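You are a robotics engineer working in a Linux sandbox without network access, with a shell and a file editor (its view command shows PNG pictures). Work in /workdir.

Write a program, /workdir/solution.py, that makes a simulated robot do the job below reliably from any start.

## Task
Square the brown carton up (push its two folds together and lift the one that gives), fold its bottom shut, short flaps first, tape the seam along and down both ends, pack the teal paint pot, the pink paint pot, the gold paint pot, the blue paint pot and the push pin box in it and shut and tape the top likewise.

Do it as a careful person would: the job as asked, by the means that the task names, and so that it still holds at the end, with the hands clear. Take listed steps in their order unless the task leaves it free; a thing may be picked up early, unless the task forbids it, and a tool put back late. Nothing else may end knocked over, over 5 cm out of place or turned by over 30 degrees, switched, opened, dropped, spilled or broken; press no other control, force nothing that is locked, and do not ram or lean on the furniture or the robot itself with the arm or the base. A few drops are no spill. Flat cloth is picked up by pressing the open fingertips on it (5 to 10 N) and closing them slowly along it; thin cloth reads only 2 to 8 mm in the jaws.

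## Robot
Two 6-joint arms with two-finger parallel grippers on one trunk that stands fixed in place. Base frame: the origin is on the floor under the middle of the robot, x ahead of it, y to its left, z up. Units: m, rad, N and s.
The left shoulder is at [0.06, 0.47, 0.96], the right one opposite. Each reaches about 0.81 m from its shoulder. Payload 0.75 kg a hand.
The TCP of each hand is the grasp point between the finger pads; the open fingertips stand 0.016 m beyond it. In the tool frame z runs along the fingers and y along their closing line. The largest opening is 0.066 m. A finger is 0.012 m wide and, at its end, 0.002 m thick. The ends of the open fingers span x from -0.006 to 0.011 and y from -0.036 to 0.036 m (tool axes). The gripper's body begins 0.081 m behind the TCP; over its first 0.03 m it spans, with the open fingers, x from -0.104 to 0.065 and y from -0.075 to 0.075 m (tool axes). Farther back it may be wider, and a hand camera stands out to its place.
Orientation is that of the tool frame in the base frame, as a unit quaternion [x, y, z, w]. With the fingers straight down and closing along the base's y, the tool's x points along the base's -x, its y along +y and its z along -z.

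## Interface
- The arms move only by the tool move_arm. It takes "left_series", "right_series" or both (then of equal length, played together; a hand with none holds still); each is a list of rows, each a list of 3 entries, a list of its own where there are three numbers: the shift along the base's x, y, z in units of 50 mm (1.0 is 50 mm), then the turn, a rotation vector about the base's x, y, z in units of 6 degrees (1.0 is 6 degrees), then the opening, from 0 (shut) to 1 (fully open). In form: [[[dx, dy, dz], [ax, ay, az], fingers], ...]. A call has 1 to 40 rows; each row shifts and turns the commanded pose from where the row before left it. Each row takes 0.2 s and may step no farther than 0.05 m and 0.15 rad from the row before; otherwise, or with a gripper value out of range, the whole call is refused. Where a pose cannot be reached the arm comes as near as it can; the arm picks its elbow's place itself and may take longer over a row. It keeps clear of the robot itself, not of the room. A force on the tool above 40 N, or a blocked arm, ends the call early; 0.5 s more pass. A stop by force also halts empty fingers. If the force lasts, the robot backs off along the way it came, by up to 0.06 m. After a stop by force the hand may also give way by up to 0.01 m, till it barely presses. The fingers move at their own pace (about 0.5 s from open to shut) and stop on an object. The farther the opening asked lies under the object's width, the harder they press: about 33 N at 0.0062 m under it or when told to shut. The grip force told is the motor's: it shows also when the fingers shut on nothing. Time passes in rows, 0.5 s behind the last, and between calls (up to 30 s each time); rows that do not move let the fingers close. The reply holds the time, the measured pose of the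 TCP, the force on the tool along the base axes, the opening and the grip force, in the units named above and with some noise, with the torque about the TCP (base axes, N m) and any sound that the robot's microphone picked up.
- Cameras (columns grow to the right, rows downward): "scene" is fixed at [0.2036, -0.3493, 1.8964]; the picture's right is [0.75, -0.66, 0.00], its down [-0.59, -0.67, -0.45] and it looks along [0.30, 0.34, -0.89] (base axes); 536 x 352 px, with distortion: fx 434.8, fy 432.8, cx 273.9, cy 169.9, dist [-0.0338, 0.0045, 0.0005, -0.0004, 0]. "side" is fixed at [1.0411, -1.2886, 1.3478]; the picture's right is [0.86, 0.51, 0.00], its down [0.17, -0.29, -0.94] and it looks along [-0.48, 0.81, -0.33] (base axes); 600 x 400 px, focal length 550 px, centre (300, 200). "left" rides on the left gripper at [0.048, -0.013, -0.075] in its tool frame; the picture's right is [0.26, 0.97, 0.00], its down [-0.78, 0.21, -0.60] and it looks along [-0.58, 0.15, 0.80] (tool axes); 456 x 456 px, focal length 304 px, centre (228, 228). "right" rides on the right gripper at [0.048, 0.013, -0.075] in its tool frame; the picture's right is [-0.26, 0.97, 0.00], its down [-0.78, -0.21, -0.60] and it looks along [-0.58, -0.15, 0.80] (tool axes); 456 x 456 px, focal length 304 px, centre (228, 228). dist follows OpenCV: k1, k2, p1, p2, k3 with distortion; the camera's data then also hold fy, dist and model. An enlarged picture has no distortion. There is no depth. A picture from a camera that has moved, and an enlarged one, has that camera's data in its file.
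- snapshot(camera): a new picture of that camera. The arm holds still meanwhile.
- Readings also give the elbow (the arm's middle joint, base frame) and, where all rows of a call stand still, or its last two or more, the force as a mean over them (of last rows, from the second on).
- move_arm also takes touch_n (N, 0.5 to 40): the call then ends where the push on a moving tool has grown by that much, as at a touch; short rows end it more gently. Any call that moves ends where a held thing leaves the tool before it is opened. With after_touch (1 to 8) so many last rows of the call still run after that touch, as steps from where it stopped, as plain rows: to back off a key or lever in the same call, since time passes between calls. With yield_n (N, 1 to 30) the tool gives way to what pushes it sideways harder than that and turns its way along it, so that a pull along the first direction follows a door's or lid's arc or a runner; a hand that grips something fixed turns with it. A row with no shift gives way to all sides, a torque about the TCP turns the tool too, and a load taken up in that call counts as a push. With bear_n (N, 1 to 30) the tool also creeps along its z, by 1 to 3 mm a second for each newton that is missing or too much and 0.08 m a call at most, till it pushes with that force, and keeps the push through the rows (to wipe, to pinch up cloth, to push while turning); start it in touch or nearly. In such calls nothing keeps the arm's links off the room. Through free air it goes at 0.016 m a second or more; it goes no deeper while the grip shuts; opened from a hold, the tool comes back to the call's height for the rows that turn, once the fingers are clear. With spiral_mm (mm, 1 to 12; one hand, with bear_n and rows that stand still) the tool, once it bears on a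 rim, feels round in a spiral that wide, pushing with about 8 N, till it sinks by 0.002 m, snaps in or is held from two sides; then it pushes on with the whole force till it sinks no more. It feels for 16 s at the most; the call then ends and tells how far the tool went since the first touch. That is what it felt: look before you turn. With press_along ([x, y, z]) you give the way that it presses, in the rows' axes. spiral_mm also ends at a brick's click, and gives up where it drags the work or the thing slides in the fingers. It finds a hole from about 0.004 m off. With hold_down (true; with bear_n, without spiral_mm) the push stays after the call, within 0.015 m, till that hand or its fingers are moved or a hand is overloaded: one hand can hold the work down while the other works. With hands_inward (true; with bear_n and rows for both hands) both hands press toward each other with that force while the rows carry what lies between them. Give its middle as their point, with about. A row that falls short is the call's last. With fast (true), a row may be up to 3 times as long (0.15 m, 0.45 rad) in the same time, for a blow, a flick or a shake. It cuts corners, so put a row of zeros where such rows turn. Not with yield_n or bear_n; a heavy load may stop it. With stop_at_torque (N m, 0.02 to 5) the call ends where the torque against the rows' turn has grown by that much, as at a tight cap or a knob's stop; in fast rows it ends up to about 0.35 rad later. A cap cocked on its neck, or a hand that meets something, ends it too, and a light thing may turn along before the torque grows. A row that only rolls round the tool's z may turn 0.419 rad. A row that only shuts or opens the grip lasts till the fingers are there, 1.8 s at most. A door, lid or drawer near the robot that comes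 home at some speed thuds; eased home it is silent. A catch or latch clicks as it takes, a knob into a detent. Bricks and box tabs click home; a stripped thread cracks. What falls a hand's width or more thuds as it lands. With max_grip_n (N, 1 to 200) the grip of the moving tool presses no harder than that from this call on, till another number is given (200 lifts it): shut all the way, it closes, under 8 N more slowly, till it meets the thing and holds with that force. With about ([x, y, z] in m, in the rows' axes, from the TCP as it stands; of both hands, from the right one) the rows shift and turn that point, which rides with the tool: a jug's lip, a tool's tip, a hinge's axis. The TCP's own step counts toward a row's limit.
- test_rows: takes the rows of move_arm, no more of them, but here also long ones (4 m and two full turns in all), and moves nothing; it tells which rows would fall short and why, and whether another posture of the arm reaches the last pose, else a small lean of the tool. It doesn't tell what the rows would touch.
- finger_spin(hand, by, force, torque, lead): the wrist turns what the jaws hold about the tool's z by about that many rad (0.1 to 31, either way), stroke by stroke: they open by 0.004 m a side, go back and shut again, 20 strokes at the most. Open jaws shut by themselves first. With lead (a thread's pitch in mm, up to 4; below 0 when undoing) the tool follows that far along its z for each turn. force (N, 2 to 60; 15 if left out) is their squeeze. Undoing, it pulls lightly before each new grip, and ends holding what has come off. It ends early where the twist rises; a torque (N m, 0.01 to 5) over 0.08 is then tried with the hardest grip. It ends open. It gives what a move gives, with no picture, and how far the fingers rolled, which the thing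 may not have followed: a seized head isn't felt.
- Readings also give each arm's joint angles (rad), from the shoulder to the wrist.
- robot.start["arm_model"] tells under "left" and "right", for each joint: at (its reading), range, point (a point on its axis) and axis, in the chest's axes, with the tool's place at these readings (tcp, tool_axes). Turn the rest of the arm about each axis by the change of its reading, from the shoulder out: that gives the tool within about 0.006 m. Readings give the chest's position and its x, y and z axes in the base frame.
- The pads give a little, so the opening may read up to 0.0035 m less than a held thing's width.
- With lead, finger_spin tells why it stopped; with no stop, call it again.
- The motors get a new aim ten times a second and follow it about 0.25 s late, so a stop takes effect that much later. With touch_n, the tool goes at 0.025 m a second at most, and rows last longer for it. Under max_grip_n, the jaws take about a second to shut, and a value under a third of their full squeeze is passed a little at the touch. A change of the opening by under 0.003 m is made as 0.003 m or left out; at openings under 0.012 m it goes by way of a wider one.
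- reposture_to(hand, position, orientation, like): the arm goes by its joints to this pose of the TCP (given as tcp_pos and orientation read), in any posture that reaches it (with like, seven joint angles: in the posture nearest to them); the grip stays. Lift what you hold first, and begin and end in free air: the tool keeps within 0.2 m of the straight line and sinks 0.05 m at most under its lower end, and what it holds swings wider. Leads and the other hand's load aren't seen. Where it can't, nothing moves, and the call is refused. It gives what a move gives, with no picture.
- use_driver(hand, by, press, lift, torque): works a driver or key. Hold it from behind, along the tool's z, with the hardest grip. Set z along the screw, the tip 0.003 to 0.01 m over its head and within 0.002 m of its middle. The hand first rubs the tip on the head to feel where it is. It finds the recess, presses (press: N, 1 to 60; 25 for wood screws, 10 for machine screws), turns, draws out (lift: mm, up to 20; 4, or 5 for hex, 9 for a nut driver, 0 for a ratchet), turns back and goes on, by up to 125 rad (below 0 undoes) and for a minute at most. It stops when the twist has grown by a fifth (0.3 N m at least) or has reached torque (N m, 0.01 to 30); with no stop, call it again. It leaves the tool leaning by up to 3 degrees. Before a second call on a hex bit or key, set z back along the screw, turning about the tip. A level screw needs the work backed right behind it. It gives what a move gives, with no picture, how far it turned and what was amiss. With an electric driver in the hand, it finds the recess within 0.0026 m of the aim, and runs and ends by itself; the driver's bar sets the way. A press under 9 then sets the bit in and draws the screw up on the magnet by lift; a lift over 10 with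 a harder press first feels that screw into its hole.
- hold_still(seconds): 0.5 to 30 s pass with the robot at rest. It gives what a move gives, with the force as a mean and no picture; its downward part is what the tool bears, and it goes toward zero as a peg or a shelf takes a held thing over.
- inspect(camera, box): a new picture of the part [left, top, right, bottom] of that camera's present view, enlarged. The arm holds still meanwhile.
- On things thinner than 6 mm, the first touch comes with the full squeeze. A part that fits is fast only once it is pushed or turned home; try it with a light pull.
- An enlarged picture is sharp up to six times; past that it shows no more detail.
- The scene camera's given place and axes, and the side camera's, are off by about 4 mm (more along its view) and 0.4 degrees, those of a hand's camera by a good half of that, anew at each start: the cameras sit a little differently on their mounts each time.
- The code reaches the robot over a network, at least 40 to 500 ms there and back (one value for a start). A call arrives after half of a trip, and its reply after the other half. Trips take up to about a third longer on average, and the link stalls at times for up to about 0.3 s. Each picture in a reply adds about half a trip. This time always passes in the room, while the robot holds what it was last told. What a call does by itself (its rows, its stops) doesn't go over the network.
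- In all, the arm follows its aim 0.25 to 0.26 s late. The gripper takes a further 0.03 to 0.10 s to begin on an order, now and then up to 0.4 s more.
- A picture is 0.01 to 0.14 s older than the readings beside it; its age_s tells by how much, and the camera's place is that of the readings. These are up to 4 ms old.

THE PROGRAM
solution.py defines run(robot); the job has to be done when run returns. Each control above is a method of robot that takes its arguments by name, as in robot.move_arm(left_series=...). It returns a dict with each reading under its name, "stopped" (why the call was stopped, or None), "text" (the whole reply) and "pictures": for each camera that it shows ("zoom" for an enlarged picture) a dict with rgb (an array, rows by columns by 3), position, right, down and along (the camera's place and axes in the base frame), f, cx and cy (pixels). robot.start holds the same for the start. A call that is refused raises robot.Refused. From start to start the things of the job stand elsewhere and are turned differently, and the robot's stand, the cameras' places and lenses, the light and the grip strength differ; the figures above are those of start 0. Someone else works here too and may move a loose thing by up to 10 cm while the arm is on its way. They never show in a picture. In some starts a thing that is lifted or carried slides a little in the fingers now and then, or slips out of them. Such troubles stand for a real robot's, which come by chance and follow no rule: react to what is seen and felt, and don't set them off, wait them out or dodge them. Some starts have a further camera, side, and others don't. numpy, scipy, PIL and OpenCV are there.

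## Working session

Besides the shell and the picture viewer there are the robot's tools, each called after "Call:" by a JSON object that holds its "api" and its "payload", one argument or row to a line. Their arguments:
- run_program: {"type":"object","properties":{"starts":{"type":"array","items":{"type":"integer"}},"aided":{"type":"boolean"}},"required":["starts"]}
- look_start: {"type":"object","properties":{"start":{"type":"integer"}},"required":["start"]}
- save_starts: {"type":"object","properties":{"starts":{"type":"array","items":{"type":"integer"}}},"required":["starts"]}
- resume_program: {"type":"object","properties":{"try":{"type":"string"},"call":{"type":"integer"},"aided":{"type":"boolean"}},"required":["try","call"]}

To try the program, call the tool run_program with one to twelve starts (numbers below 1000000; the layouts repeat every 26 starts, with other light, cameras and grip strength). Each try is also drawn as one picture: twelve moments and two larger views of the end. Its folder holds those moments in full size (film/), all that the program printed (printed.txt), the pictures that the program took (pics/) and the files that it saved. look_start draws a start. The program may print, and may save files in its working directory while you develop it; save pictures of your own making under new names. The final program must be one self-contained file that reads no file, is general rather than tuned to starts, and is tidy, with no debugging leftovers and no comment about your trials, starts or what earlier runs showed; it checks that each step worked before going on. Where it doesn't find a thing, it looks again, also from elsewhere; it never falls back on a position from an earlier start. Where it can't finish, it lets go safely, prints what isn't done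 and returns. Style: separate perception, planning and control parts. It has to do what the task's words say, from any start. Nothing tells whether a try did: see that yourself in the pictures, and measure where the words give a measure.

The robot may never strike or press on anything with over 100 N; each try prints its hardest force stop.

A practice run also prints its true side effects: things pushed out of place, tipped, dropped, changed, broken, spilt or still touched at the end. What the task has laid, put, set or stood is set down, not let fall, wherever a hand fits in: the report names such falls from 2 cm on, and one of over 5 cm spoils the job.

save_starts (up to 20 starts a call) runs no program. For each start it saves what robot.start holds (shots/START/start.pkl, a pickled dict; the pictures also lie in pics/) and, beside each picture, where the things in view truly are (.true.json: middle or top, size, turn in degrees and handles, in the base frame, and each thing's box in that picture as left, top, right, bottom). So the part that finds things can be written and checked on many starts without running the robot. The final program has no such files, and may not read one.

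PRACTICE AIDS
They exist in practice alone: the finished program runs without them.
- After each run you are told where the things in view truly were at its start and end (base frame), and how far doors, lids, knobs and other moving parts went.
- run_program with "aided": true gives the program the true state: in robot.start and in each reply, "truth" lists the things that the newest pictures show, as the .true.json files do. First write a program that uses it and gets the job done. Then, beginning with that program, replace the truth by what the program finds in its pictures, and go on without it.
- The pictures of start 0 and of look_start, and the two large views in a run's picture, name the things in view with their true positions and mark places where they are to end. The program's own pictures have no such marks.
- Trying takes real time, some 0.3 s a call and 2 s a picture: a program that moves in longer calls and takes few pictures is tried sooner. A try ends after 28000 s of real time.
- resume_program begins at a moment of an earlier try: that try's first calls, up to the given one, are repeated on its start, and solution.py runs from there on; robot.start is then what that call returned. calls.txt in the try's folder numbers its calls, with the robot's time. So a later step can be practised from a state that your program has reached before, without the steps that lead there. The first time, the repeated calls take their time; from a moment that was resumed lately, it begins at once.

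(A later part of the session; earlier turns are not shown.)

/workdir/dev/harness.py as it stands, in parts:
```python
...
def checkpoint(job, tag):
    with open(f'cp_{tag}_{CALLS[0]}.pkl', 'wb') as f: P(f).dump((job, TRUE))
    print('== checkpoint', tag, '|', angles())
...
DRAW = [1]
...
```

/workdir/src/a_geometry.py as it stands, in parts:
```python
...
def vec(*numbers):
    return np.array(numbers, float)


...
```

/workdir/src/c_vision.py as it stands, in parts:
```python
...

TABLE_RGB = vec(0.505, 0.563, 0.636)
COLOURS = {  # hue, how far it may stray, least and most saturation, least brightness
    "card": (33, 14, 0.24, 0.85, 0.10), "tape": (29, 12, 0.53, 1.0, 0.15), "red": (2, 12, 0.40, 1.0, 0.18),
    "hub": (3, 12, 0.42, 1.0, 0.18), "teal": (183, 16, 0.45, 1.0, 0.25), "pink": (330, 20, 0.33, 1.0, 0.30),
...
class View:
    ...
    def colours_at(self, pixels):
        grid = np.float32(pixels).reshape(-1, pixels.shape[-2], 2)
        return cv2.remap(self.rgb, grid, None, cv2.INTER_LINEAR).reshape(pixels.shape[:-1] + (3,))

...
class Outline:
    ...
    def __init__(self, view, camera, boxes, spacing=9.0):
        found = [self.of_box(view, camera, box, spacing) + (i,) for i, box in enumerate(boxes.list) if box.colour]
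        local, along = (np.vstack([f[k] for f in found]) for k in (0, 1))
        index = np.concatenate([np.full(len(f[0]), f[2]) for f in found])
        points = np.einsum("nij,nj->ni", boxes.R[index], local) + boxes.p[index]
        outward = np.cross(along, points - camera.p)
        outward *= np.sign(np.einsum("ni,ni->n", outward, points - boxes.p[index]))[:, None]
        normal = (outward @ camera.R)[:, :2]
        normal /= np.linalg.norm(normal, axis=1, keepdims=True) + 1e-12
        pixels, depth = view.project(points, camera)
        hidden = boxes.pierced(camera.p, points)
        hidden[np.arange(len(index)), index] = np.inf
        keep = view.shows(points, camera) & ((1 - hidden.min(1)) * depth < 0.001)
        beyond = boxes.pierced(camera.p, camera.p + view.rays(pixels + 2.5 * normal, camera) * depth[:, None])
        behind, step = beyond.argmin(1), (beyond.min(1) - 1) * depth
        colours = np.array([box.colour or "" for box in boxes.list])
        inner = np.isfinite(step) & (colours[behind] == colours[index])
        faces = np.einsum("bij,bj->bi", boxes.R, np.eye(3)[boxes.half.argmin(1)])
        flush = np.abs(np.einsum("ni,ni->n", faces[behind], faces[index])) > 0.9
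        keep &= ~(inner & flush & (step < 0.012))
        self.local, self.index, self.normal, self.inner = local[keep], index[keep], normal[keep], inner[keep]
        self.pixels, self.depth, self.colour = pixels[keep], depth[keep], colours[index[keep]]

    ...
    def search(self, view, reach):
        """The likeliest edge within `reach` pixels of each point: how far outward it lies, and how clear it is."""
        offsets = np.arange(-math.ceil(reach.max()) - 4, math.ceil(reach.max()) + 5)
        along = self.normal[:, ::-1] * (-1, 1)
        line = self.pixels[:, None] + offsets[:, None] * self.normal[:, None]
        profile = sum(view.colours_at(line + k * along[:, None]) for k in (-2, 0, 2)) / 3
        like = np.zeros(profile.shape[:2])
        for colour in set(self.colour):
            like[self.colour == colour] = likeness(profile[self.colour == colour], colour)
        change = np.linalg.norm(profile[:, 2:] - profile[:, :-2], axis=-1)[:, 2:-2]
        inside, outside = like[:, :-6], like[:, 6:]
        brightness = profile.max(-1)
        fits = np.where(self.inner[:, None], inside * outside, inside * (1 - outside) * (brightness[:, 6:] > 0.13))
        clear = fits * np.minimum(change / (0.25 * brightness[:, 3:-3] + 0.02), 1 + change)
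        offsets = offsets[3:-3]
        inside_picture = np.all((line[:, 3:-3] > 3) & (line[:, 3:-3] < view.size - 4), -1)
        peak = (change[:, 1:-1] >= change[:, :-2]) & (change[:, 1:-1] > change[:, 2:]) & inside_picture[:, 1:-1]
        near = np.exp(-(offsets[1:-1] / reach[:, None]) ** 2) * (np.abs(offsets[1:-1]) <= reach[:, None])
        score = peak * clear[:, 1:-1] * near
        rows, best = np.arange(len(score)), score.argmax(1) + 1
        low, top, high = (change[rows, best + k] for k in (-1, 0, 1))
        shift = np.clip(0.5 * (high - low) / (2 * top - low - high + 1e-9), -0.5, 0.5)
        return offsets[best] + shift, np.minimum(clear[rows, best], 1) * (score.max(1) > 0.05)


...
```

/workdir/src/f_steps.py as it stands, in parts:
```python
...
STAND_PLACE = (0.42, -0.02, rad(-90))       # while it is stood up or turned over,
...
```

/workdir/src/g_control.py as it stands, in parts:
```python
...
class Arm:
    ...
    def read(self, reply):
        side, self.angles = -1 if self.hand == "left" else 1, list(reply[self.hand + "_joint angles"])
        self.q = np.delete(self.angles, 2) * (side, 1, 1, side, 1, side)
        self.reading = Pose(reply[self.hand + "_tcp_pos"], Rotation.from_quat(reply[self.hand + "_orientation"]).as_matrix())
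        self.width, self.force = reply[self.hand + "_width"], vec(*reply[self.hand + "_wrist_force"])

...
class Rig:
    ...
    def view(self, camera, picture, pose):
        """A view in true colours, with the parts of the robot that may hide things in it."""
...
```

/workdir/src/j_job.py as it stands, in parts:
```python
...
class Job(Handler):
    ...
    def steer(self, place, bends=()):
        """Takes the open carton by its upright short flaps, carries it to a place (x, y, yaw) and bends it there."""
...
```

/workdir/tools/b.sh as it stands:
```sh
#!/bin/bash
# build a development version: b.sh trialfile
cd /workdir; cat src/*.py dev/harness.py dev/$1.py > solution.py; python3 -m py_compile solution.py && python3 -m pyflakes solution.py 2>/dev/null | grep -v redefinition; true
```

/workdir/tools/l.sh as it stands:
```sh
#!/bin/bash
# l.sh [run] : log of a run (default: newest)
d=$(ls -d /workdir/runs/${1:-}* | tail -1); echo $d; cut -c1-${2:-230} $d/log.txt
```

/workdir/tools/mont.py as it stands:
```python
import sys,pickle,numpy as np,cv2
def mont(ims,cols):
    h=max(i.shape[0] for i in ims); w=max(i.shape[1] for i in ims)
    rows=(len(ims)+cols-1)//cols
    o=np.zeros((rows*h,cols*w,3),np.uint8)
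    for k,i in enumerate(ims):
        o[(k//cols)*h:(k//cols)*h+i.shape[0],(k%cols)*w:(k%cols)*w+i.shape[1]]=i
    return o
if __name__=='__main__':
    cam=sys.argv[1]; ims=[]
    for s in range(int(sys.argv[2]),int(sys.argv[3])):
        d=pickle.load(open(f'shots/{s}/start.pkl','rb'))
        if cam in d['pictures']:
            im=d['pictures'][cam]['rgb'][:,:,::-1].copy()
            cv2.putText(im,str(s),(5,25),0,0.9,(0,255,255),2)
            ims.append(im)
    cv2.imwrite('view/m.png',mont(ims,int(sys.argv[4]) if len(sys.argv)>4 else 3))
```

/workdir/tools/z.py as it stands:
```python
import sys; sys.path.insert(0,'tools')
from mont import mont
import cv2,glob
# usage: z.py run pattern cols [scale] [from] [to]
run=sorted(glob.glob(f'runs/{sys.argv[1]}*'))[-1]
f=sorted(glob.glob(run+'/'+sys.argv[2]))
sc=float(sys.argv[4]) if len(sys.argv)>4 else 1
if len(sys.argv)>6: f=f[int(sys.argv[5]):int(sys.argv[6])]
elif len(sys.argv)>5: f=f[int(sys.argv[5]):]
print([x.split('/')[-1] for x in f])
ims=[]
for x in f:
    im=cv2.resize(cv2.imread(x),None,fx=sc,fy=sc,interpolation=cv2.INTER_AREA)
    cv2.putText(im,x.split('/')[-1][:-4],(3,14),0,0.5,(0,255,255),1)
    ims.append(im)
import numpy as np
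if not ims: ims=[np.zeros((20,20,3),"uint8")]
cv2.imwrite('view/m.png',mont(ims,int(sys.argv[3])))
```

Call:
{"api": "resume_program", "payload": {
  "try": "081_start4",
  "call": 120,
  "aided": true
}}

```text
start 4: the program ran to its end; ended at 511 s after 88 calls; force stops 0; side effects: none; picture: runs/083_start4/film.png
truly, at the start (base frame, m): brown carton middle [0.463, 0.092, 0.742], turned -93.0 degrees; teal paint pot middle [0.59, 0.215, 0.76], turned -79.0 degrees; brown carton inside top [0.421, 0.095, 0.818], turned -93.0 degrees; pink paint pot middle [0.61, 0.322, 0.76], turned -102.0 degrees; gold paint pot middle [0.499, -0.312, 0.76], turned -84.0 degrees; blue paint pot middle [0.743, -0.344, 0.76], turned -105.0 degrees; push pin box middle [0.463, 0.29, 0.757], turned -90.0 degrees; brown carton left bottom flap middle [0.382, 0.127, 0.748], turned to 0.0 degrees (shut 90.0, open 0.0); brown carton back bottom flap middle [0.369, -0.053, 0.751], turned to 0.0 degrees (shut 90.0, open 0.0); brown carton front bottom flap middle [0.377, 0.097, 0.742], turned to 0.0 degrees (shut 90.0, open 0.0); brown carton left wall middle [0.464, 0.123, 0.748], turned to 2.0 degrees (shut 90.0, open 0.0); brown carton back wall middle [0.455, -0.057, 0.751], turned to 178.0 degrees (shut 90.0, open 0.0); brown carton left top flap middle [0.547, 0.118, 0.748], turned to 0.0 degrees (shut 90.0, open 0.0); brown carton front top flap middle [0.549, 0.088, 0.742], turned to 0.0 degrees (shut 90.0, open 0.0); brown carton back top flap middle [0.542, -0.062, 0.751], turned to 0.0 degrees (shut 90.0, open 0.0)
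truly, at the end (base frame, m): brown carton middle [0.342, -0.021, 0.864], turned -90.0 degrees; teal paint pot middle [0.331, 0.354, 0.76], turned -79.0 degrees; brown carton inside top [0.419, -0.021, 0.906], turned -90.0 degrees; pink paint pot middle [0.61, 0.322, 0.76], turned -102.0 degrees; gold paint pot middle [0.499, -0.312, 0.76], turned -84.0 degrees; blue paint pot middle [0.743, -0.344, 0.76], turned -105.0 degrees; push pin box middle [0.454, 0.403, 0.757], turned -55.0 degrees; brown carton left bottom flap middle [0.418, 0.085, 0.946], turned to 0.0 degrees (shut 90.0, open 0.0); brown carton right bottom flap middle [0.419, -0.129, 0.946], turned to -0.1 degrees (shut 90.0, open 0.0); brown carton front bottom flap middle [0.342, -0.021, 0.95], turned to 0.4 degrees (shut 90.0, open 0.0); brown carton back bottom flap middle [0.5, -0.023, 0.95], turned to -6.6 degrees (shut 90.0, open 0.0); brown carton left wall middle [0.419, 0.085, 0.864], turned to 88.8 degrees (shut 90.0, open 0.0); brown carton right wall middle [0.42, -0.129, 0.864], turned to 88.8 degrees (shut 90.0, open 0.0); brown carton back wall middle [0.496, -0.023, 0.864], turned to 91.2 degrees (shut 90.0, open 0.0); brown carton left top flap middle [0.419, 0.085, 0.782], turned to -1.2 degrees (shut 90.0, open 0.0); brown carton right top flap middle [0.419, -0.129, 0.782], turned to 0.1 degrees (shut 90.0, open 0.0)
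truly, parts that move: brown carton left bottom flap turns from 90 (shut) to 0 (open) degrees: 0 at the start, -1.3 to 0.4 on the way, 0 at the end; brown carton back bottom flap turns from 90 (shut) to 0 (open) degrees: 0 at the start, -6.6 to 0 on the way, -6.6 at the end; brown carton front bottom flap turns from 90 (shut) to 0 (open) degrees: 0 at the start, 0 to 0.4 on the way, 0.4 at the end; brown carton left wall turns from 90 (shut) to 0 (open) degrees: 2 at the start, 2 to 115.6 on the way, 88.8 at the end; brown carton back wall turns from 90 (shut) to 0 (open) degrees: 178 at the start, 64.4 to 178 on the way, 91.2 at the end; brown carton left top flap turns from 90 (shut) to 0 (open) degrees: 0 at the start, -1.3 to 0 on the way, -1.2 at the end; brown carton front top flap turns from 90 (shut) to 0 (open) degrees: 0 at the start, 0 to 0.6 on the way, 0.6 at the end; brown carton back top flap turns from 90 (shut) to 0 (open) degrees: 0 at the start, 0 to 1.4 on the way, 1.2 at the end
```

```bash
cd /workdir; tools/l.sh "" 200
```

```text
/workdir/runs/083_start4
#125    measure share 0.68 of 564 EST corner 32.6 bT=2 bB=-8 lT=-2 lB=1 rB=1 front 381.1 47.2 863.8 yaw -88.6 | TRUE bB=-7 lT=-1 lW=33 rW=33 front ([0.382, 0.045, 0.864], -89.0, 90)
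#125    measure share 0.68 of 556 EST corner 32.7 bT=2 bB=-8 lT=-2 lB=1 rB=1 front 381.1 47.2 863.8 yaw -88.6 | TRUE bB=-7 lT=-1 lW=33 rW=33 front ([0.382, 0.045, 0.864], -89.0, 90)
#128    measure share 1.00 of 171 EST corner 33.5 bT=2 bB=-6 lT=-1 lB=1 front 381.3 47.1 863.8 yaw -89.1 | TRUE  front ([0.382, 0.045, 0.864], -89.0, 90)
#133    measure share 0.65 of 575 EST corner 32.8 bT=2 bB=-8 fT=2 lT=-1 lB=1 rB=2 front 380.0 46.7 863.8 yaw -88.5 | TRUE bB=-7 lT=-1 lW=33 rW=33 front ([0.382, 0.045, 0.864], -89.0, 90)
#133    measure share 0.65 of 577 EST corner 32.7 bT=2 bB=-8 fT=2 lT=-1 lB=1 rB=2 front 380.1 46.8 863.8 yaw -88.4 | TRUE bB=-7 lT=-1 lW=33 rW=33 front ([0.382, 0.045, 0.864], -89.0, 90)
#136    measure share 1.00 of 171 EST corner 33.6 bT=2 bB=-6 lT=-1 lB=2 front 381.4 47.2 863.8 yaw -89.2 | TRUE  front ([0.382, 0.045, 0.864], -89.0, 90)
#141    measure share 0.71 of 529 EST corner 32.5 bT=1 bB=-8 lT=-2 lB=1 front 381.9 47.2 863.8 yaw -88.5 | TRUE bB=-7 lT=-1 lW=33 rW=33 front ([0.382, 0.045, 0.864], -89.0, 90)
#154    measure share 0.70 of 520 EST corner 79.2 bB=-6 lT=-1 lB=1 rB=1 front 345.9 -6.5 863.8 yaw -89.3 | TRUE bB=-7 lT=-1 lW=81 rW=81 front ([0.344, -0.009, 0.864], -91.0, 90)
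#154    measure share 0.70 of 520 EST corner 79.2 bB=-6 lT=-1 lB=1 rB=1 front 346.0 -6.5 863.8 yaw -89.3 | TRUE bB=-7 lT=-1 lW=81 rW=81 front ([0.344, -0.009, 0.864], -91.0, 90)
#157    measure share 0.83 of 214 EST corner 80.7 bT=1 bB=-7 lB=2 front 344.3 -5.4 863.8 yaw -90.8 | TRUE  front ([0.344, -0.009, 0.864], -91.0, 90)
#157 == checkpoint s | TRUE 
#162    measure share 0.76 of 540 EST corner 80.8 bB=-6 lT=-1 rB=1 front 345.0 -5.8 863.8 yaw -91.0 | TRUE bB=-7 lT=-1 lW=81 rW=81 front ([0.344, -0.009, 0.864], -91.0, 90)
#174    measure share 0.78 of 521 EST corner 86.5 bB=-6 front 344.8 -18.3 863.8 yaw -85.3 | TRUE bB=-7 lT=-1 lW=86 rW=86 front ([0.344, -0.021, 0.864], -85.0, 90)
#174 == checkpoint s | TRUE bB=-7 lT=-1 lW=86 rW=86
#179    measure share 0.75 of 553 EST corner 86.3 bB=-6 lT=-1 front 345.0 -17.9 863.8 yaw -85.2 | TRUE bB=-7 lT=-1 lW=86 rW=86 front ([0.344, -0.021, 0.864], -85.0, 90)
#191    measure share 0.77 of 551 EST corner 79.6 bB=-6 lT=-1 front 345.3 -7.2 863.8 yaw -89.4 | TRUE bB=-7 lT=-1 lW=79 rW=79 front ([0.345, -0.01, 0.864], -89.0, 90)
#191 == checkpoint s | TRUE bB=-7 lT=-1 lW=79 rW=79
#196    measure share 0.78 of 542 EST corner 79.4 bB=-6 lT=-1 rB=1 front 345.8 -7.3 863.8 yaw -89.4 | TRUE bB=-7 lT=-1 lW=79 rW=79 front ([0.345, -0.01, 0.864], -89.0, 90)
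#208    measure share 0.72 of 563 EST corner 89.3 bB=-6 rB=1 front 342.5 -17.9 863.8 yaw -90.0 | TRUE bB=-7 lT=-1 lW=89 rW=89 front ([0.342, -0.021, 0.864], -90.0, 90)
#208 == checkpoint s | TRUE bB=-7 lT=-1 lW=89 rW=89
#208 end, cpu 9.0 TRUE bB=-7 lT=-1 lW=89 rW=89
```

```bash
cd /workdir; python3 tools/z.py 083 'fit_1[34][13]_*' 3 1
```

```text
['fit_133_cart0.png', 'fit_133_cart1.png', 'fit_133_cart2.png', 'fit_141_cart0.png', 'fit_141_cart1.png', 'fit_141_cart2.png']
```

View /workdir/view/m.png

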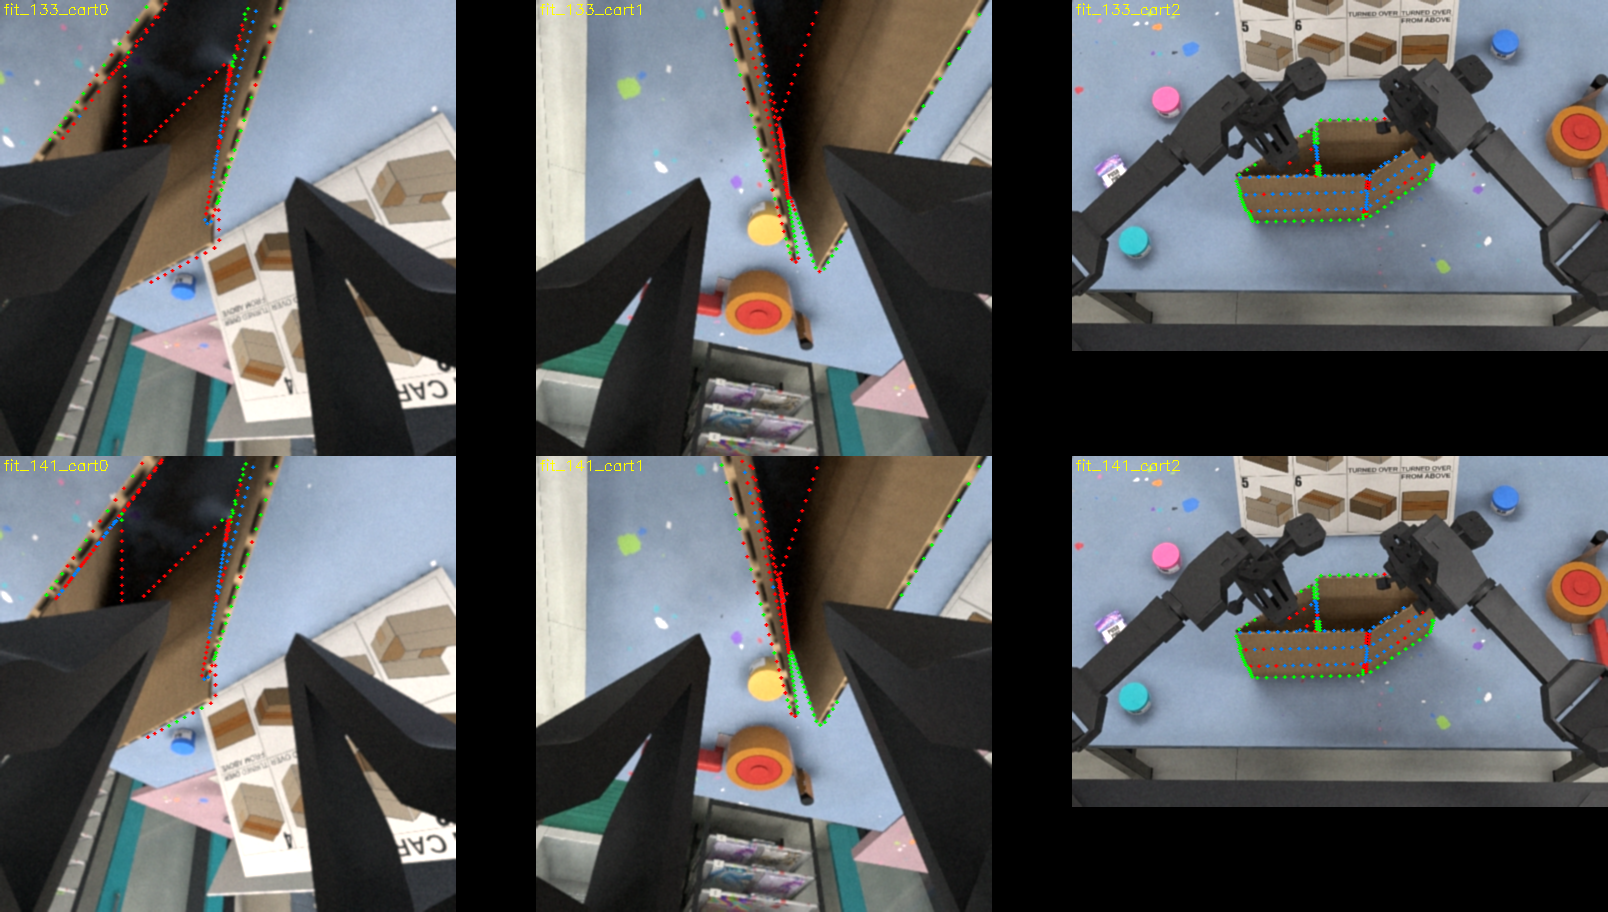

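```bash
cd /workdir; python3 - <<'E'
p='src/c_vision.py'; s=open(p).read()
s=s.replace("""        keep &= ~(inner & flush & (step < 0.012))
""","""        keep &= ~(inner & flush & (step < 0.012))
        keep &= view.colours_at(pixels + 3 * normal).max(-1) > DARK
""")
s=s.replace("(brightness[:, 6:] > 0.13)","(brightness[:, 6:] > DARK)")
s=s.replace("TABLE_RGB = vec(0.505, 0.563, 0.636)\n","TABLE_RGB = vec(0.505, 0.563, 0.636)\nDARK = 0.13                         # darker pixels tell nothing\n")
open(p,'w').write(s)
E
cat > dev/t6.py <<'E'
RESUME=('081_start4','stood')
def trial(job):
    DRAW[0]=0
    for bends in ((90,147,102),(78,),(102,)):
        job.steer(STAND_PLACE,np.radians(bends)); checkpoint(job,'s')
E
tools/b.sh t6
```

```text
(no output)
```

Call:
{"api": "resume_program", "payload": {
  "try": "081_start4",
  "call": 120,
  "aided": true
}}

```text
start 4: the program ran to its end; ended at 405 s after 52 calls; force stops 0; side effects: none; picture: runs/084_start4/film.png
truly, at the start (base frame, m): brown carton middle [0.463, 0.092, 0.742], turned -93.0 degrees; teal paint pot middle [0.59, 0.215, 0.76], turned -79.0 degrees; brown carton inside top [0.421, 0.095, 0.818], turned -93.0 degrees; pink paint pot middle [0.61, 0.322, 0.76], turned -102.0 degrees; gold paint pot middle [0.499, -0.312, 0.76], turned -84.0 degrees; blue paint pot middle [0.743, -0.344, 0.76], turned -105.0 degrees; push pin box middle [0.463, 0.29, 0.757], turned -90.0 degrees; brown carton left bottom flap middle [0.382, 0.127, 0.748], turned to 0.0 degrees (shut 90.0, open 0.0); brown carton back bottom flap middle [0.369, -0.053, 0.751], turned to 0.0 degrees (shut 90.0, open 0.0); brown carton front bottom flap middle [0.377, 0.097, 0.742], turned to 0.0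 degrees (shut 90.0, open 0.0); brown carton left wall middle [0.464, 0.123, 0.748], turned to 2.0 degrees (shut 90.0, open 0.0); brown carton back wall middle [0.455, -0.057, 0.751], turned to 178.0 degrees (shut 90.0, open 0.0); brown carton left top flap middle [0.547, 0.118, 0.748], turned to 0.0 degrees (shut 90.0, open 0.0); brown carton front top flap middle [0.549, 0.088, 0.742], turned to 0.0 degrees (shut 90.0, open 0.0); brown carton back top flap middle [0.542, -0.062, 0.751], turned to 0.0 degrees (shut 90.0, open 0.0)
truly, at the end (base frame, m): brown carton middle [0.346, -0.032, 0.864], turned -85.0 degrees; teal paint pot middle [0.331, 0.354, 0.76], turned -79.0 degrees; brown carton inside top [0.422, -0.026, 0.906], turned -85.0 degrees; pink paint pot middle [0.61, 0.322, 0.76], turned -102.0 degrees; gold paint pot middle [0.499, -0.312, 0.76], turned -84.0 degrees; blue paint pot middle [0.743, -0.344, 0.76], turned -105.0 degrees; push pin box middle [0.454, 0.403, 0.757], turned -55.0 degrees; brown carton left bottom flap middle [0.413, 0.085, 0.946], turned to -1.4 degrees (shut 90.0, open 0.0); brown carton right bottom flap middle [0.43, -0.129, 0.946], turned to 1.0 degrees (shut 90.0, open 0.0); brown carton back bottom flap middle [0.503, -0.013, 0.95], turned to -6.6 degrees (shut 90.0, open 0.0); brown carton front bottom flap middle [0.346, -0.032, 0.95], turned to 0.3 degrees (shut 90.0, open 0.0); brown carton left wall middle [0.414, 0.084, 0.864], turned to 92.6 degrees (shut 90.0, open 0.0); brown carton right wall middle [0.431, -0.129, 0.864], turned to 92.6 degrees (shut 90.0, open 0.0); brown carton back wall middle [0.498, -0.013, 0.864], turned to 87.4 degrees (shut 90.0, open 0.0); brown carton left top flap middle [0.413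, 0.084, 0.782], turned to -1.2 degrees (shut 90.0, open 0.0); brown carton right top flap middle [0.43, -0.129, 0.782], turned to 0.1 degrees (shut 90.0, open 0.0)
truly, parts that move: brown carton left bottom flap turns from 90 (shut) to 0 (open) degrees: 0 at the start, -1.9 to 0.9 on the way, -1.4 at the end; brown carton back bottom flap turns from 90 (shut) to 0 (open) degrees: 0 at the start, -6.6 to 0 on the way, -6.6 at the end; brown carton front bottom flap turns from 90 (shut) to 0 (open) degrees: 0 at the start, 0 to 0.4 on the way, 0.3 at the end; brown carton left wall turns from 90 (shut) to 0 (open) degrees: 2 at the start, 2 to 133.9 on the way, 92.6 at the end; brown carton back wall turns from 90 (shut) to 0 (open) degrees: 178 at the start, 46.1 to 178 on the way, 87.4 at the end; brown carton left top flap turns from 90 (shut) to 0 (open) degrees: 0 at the start, -1.3 to 0 on the way, -1.2 at the end; brown carton front top flap turns from 90 (shut) to 0 (open) degrees: 0 at the start, 0 to 0 on the way, 0 at the end; brown carton back top flap turns from 90 (shut) to 0 (open) degrees: 0 at the start, 0 to 1.4 on the way, 1.4 at the end
```

```bash
cd /workdir; tools/l.sh "" 200; cat dev/e21.py dev/e22.py dev/e23.py
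```

```text
/workdir/runs/084_start4
#125    measure share 0.84 of 480 EST corner 32.7 bT=2 bB=-8 lT=-2 lB=2 rB=1 front 381.5 47.2 863.8 yaw -88.5 | TRUE bB=-7 lT=-1 lW=33 rW=33 front ([0.382, 0.045, 0.864], -89.0, 90)
#138    measure share 0.92 of 457 EST corner 93.1 bT=1 bB=-7 lB=2 rB=2 front 343.6 -32.4 863.8 yaw -86.6 | TRUE bB=-7 lT=-1 lW=93 rW=93 front ([0.344, -0.035, 0.864], -86.0, 90)
#138 == checkpoint s | TRUE bB=-7 lT=-1 lW=93 rW=93
#143    measure share 0.92 of 470 EST corner 93.1 bB=-6 rB=1 front 344.1 -32.3 863.8 yaw -86.2 | TRUE bB=-7 lT=-1 lW=93 rW=93 front ([0.344, -0.035, 0.864], -86.0, 90)
#155    measure share 0.92 of 485 EST corner 78.1 bB=-6 lT=-1 rB=1 front 347.7 -3.8 863.8 yaw -89.9 | TRUE bB=-7 lT=-1 lW=78 rW=78 front ([0.347, -0.007, 0.864], -90.0, 90)
#155 == checkpoint s | TRUE bB=-7 lT=-1 lW=78 rW=78
#160    measure share 0.94 of 471 EST corner 78.4 bB=-6 rB=2 front 347.7 -4.1 863.8 yaw -90.1 | TRUE bB=-7 lT=-1 lW=78 rW=78 front ([0.347, -0.007, 0.864], -90.0, 90)
#172    measure share 0.84 of 477 EST corner 93.8 bB=-6 lT=-1 rB=2 front 346.7 -29.5 863.8 yaw -85.8 | TRUE bB=-7 lB=-1 lT=-1 lW=93 rW=93 front ([0.346, -0.032, 0.864], -85.0, 90)
#172 == checkpoint s | TRUE bB=-7 lB=-1 lT=-1 lW=93 rW=93
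#172 end, cpu 1.9 TRUE bB=-7 lB=-1 lT=-1 lW=93 rW=93
def run(robot):
    b=Bot(robot,('035',112,20))
    Z=A([0,0,1.]); ex=A([1,0,0.]); ey=A([0,1,0.])
    c=A([.3765,.0035,.908])
    R=tool(-Z-ey*.1,x=-ey)
    def P(l,h,g=0): return tip(c+ex*(l-.004)+ey*.03+Z*h,R),R,g
    def pose(s,a,r,lean,off=0):
        R=tool(-Z-s*ey*np.tan(rad(lean)),x=-s*ey)
        d=Z*np.cos(rad(a))-s*ey*np.sin(rad(a)); n=Z*np.sin(rad(a))+s*ey*np.cos(rad(a))
        return tip(c+Z*.004+s*ey*.077+d*r+n*(.004+off)-ex*.004,R),R,0
    def up(p,h): return (p[0]+Z*h,p[1],p[2])
    w=.057
    b.go('left',P(0,.05,w/.066))
    for h in (.015,.008,.001,-.006,-.013,-.02,-.027):
        b.go('left',P(0,h,w/.066),v=.006); b.angles()
        if w-b.w['left']>.0045:
            w-=.003; b.go('left',(None,None,w/.066)); b.angles()
    b.goq('right',*up(pose(-1,0,.055,55,.03),.03),branch=1)
    b.go('right',pose(-1,0,.055,55,.015))
    for a in (20,40,60):
        b.go('right',pose(-1,a,.05,55),v=.01); b.angles()
    b.zoom('side',c,.22); b.zoom('scene',c,.2)
    b.truth('carton','wall')
def run(robot):
    b=Bot(robot,('038',121,20))
    Z=A([0,0,1.]); ex=A([1,0,0.]); ey=A([0,1,0.])
    c=A([.3785,.002,.914]); L=Rz(rad(1.5))[:,0]; W=np.cross(Z,L)
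    R0=tool(L*np.sin(rad(60))-Z*np.cos(rad(60)),y=W); hg=c-W*.077
    def B(a,back=0,F=np.eye(3)):
        Q=rv(-L*rad(a)); return hg+Q@(-L*.088+Z*.05-R0[:,2]*back),Q@R0@F
    ps=[B(a) for a in (0,20,40,60,75)]; report('right',ps); F=bestflip('right',ps); print(F.diagonal(),(R0@F)[:,0])
    b.goq('right',*B(0,.07,F),.5,branch=1)
    e=b.p['right']-b.cmd['right'][0]
    b.go('right',B(0,0,F),v=.012); b.go('right',(None,None,0)); b.angles()
    for a in (20,40,60):
        b.go('right',B(a-10,0,F),B(a,0,F),v=.01); b.angles()
    b.zoom('side',c,.22); b.zoom('scene',c,.2)
    p,R=b.cmd['left']
    b.go('left',(p+Z*.012,R,.3)); b.go('left',(p+Z*.06,R,0),(p+Z*.11+ey*.04,tool(-Z-ey*.4,x=-ey),0)); b.angles()
    b.truth('carton','wall')
def run(robot):
    b=Bot(robot,('039',132,20))
    c=A([.3785,.002,.914]); L=Rz(rad(1.5))[:,0]; W=np.cross(Z,L)
    def B(s,a,back=0,dz=-.008):
        R0=tool(L*np.sin(rad(60))-Z*np.cos(rad(60)),y=W); hg=c+s*W*.077
        Q=rv(s*L*rad(a)); return hg+Q@(-L*.088+Z*.05-R0[:,2]*back)+Z*dz,Q@R0
    b.go('left',(b.cmd['left'][0]+A([-.03,.14,.04]),))
    b.go('right',B(-1,70),B(-1,82),v=.01); b.angles()
    b.r.hold_still(seconds=3)
    b.go('right',B(-1,65),B(-1,48),v=.01); b.angles(); b.go('right',(None,None,.55)); b.go('right',B(-1,48,.06)); b.angles()
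    b.go('right',(b.cmd['right'][0]+A([-.02,-.05,.05]),),(b.cmd['right'][0]+A([.0,-.25,.05]),))
    c,L,W=box(b)
    report('left',[B(1,a) for a in (0,40,80)])
    b.goq('left',*B(1,0,.07),.55,branch=1)
    b.go('left',B(1,0),v=.012); b.go('left',(None,None,0)); b.angles()
    for a in (20,40,60,82):
        b.go('left',B(1,a-10),B(1,a),v=.01); b.angles()
    b.r.hold_still(seconds=3)
    b.go('left',B(1,65),B(1,48),v=.01); b.angles(); b.go('left',(None,None,.55)); b.go('left',B(1,48,.06)); b.angles()
    b.zoom('side',c,.22)
    c,L,W=box(b)
    RL=tool(-Z+L*np.tan(rad(25)),y=W); p=c-L*.055
    b.go('left',(b.cmd['left'][0]+A([0,0,.05]),))
    b.goq('left',tip(p+Z*.08,RL),RL,1,branch=1)
    for h in (.03,.01,-.01,-.025):
        b.go('left',(tip(p+Z*h,RL),),v=.01); b.angles()
    b.zoom('side',c,.22); b.zoom('scene',c,.2)
    b.truth('carton','wall')
    b.goq('right',A([.38,-.44,.95]),tool(-Z,y=ey),1,branch=1)
    b.snap('scene'); b.truth('gun')
    pickgun(b); inhand(b); b.angles()
```

```bash
cd /workdir; for e in 30 31 32 33; do head -2 dev/e$e.py | tail -1; done; cat dev/e34.py dev/e35.py dev/e36.py; sed -n '/^def pickgun3/,/^def [a-z]*(/p' dev/lib0.py
```

```text
    b=Bot(robot,('056',176,20))
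    b=Bot(robot,('057',178,20))
    b=g.b; r=rollerat(g)
    b=Bot(robot); h='right'; D=[]
def rep(g,tag):
    b=g.b; r=rollerat(g)
    print(f'  #{b.n} {tag} r',(r*1e3).round(0),'cmd',(g.u*1e3).round(0),'F',(b.F['right']@g.B).round(0),'w',round(b.w['right']*1e3,1),'q',np.degrees(b.q['right'][3:5]).round(0)); return r
def mv(g,tag,psi,l=None,z=None,dl=0,dz=0,v=.008):
    if l is not None: g.u[0]=l
    if z is not None: g.u[2]=z
    g.u+=[dl,0,dz]
    g.to((g.u[0],g.u[2],psi,g.u[1]),v=v,quiet=True); r=rep(g,tag); g.u[1]-=.7*(r[1]-g.w0); return r
def run(robot):
    b=Bot(robot,('058',193,20))
    g=Gun(b); g.w0=.003; p,R=b.cmd['right']; G=R@b.hold[1].T; g.u=(p+G@(ROLLER-b.hold[0])-g.c)@g.B; rep(g,'start')
    mv(g,'wall',0,l=.121-.03,dz=.012); r=mv(g,'wall',0,l=.121-.045); g.look(.1)
    l0=r[0]
    while r[0]>l0-.018 and r[2]<.025:
        r=mv(g,'up',-2,dz=.012 if r[2]<-.015 else .005)
    g.look(.1); g.look(.05,cam='scene')
    r=mv(g,'down',-2,z=.012-.012); r=mv(g,'down',-2,z=.012-.022)
    g.look(.1)
    for i in range(8):
        if r[0]>.05: r=mv(g,'top',-4,dl=-.012)
    g.look(.1); g.look(.05,cam='scene'); b.angles()
def rep(g,tag):
    b=g.b; r=rollerat(g)
    print(f'  #{b.n} {tag} r',(r*1e3).round(0),'cmd',(g.u*1e3).round(0),'F',(b.F['right']@g.B).round(0),'w',round(b.w['right']*1e3,1),'q',np.degrees(b.q['right'][3:5]).round(0)); return r
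def mv(g,tag,psi,l=None,z=None,dl=0,dz=0,v=.008):
    if l is not None: g.u[0]=l
    if z is not None: g.u[2]=z
    g.u+=[dl,0,dz]
    g.to((g.u[0],g.u[2],psi,g.u[1]),v=v,quiet=True); r=rep(g,tag); g.u[1]-=.7*(r[1]-g.w0); return r
def run(robot):
    b=Bot(robot,('062',213,20))
    g=Gun(b); g.w0=.003; p,R=b.cmd['right']; G=R@b.hold[1].T; g.u=(p+G@(ROLLER-b.hold[0])-g.c)@g.B; rep(g,'start')
    R=tool(-Z*.72-g.W*.6+g.L*.3,x=-g.W); p=b.cmd['left'][0]
    b.go('left',(p+Z*.07,),(p+Z*.07+g.W*.1,)); b.snap('side'); b.angles(); s=g.c+g.W*.062+g.L*.0
    b.goq('left',tip(s+Z*.04,R),R,0,branch=1); b.go('left',(tip(s-Z*.03,R),),v=.01); g.look(0,r=.16); b.angles()
    psi=lambda l: np.interp(l,[-.1,-.05,.04],[-45,-30,-5])
    r=rep(g,'top')
    for i in range(25):
        if r[2]<-.002 or r[0]<-.125: break
        r=mv(g,'top',psi(r[0]),dl=-.015 if r[0]>-.075 else -.006)
        if i==5: g.look(-.05,r=.14)
    g.look(-.08,r=.14); g.look(-.05,cam='scene',r=.16); b.angles()
def rep(g,tag):
    b=g.b; r=rollerat(g)
    print(f'  #{b.n} {tag} r',(r*1e3).round(0),'cmd',(g.u*1e3).round(0),'F',(b.F['right']@g.B).round(0),'w',round(b.w['right']*1e3,1),'q',np.degrees(b.q['right'][3:5]).round(0)); return r
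def mv(g,tag,psi,l=None,z=None,dl=0,dz=0,v=.008):
    if l is not None: g.u[0]=l
    if z is not None: g.u[2]=z
    g.u+=[dl,0,dz]
    g.to((g.u[0],g.u[2],psi,g.u[1]),v=v,quiet=True); r=rep(g,tag); g.u[1]-=.7*(r[1]-g.w0); return r
def run(robot):
    b=Bot(robot,('063',233,20))
    g=Gun(b); g.w0=.005; p,R=b.cmd['right']; G=R@b.hold[1].T; g.u=(p+G@(ROLLER-b.hold[0])-g.c)@g.B; rep(g,'start')
    r=mv(g,'edge',-66,l=-.108,z=.004); g.look(-.1,-.02)
    for l in (-.1,-.09,-.08,-.07): r=mv(g,'press',-68,l=l,dz=-.002)
    g.look(-.1,-.02)
    for i in range(10):
        if r[2]<-.042: break
        r=mv(g,'wall',-68,dz=-.01)
    g.look(-.1,-.04)
    for psi in (-58,-48,-40,-33,-26):
        r=mv(g,'cut',psi,dz=.002); g.look(-.1,-.04)
    for i in range(3): r=mv(g,'off',psi,dl=-.04)
    g.look(-.1,-.04); g.look(-.05,cam='scene',r=.2); b.angles()
def pickgun3(b,beta=35,gx=-.046):
    c,G=gunframe(b.TT['red tape gun']); p=c+G@A([gx,-.0176,-.014]); R=G@G2T
    for k in (0,1,-1,2,-2,3,-3,4,-4):
        Q=rv(G[:,0]*rad(k))@R
        qs=[ik('right',p+Z*h,Q) for h in (0,.06,.12,.2)]
        if all(qs) and all(abs(q[0][5])<3.02 and q[0][5]*qs[0][0][5]>0 for q in qs): R=Q; print('lean',k,qs[0][0]); break
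    b.goq('right',p+[0,0,.12],R,.8,branch=1)
    b.go('right',(p+[0,0,.04],R))
    e=b.p['right']-b.cmd['right'][0]; e[2]=0; p=p-e
    b.go('right',(p-[0,0,.018],R),v=.008)
    b.go('right',(None,None,0),max_grip_n=10); p=b.p['right']
    nose=p+G@A([.19,0,-.016])
    b.go('right',*[(nose+rv(G[:,1]*rad(a))@(p-nose)+Z*.012,R) for a in np.linspace(0,beta,8)],v=.012)
    b.snap('side'); inhand(b)
    b.go('right',(None,None,0),(None,None,0),(None,None,0),max_grip_n=200)
    b.go('right',(b.cmd['right'][0]+Z*.1,),v=.012)
    b.snap('side'); inhand(b)
def seam(s,h=.109,r=.012):
```

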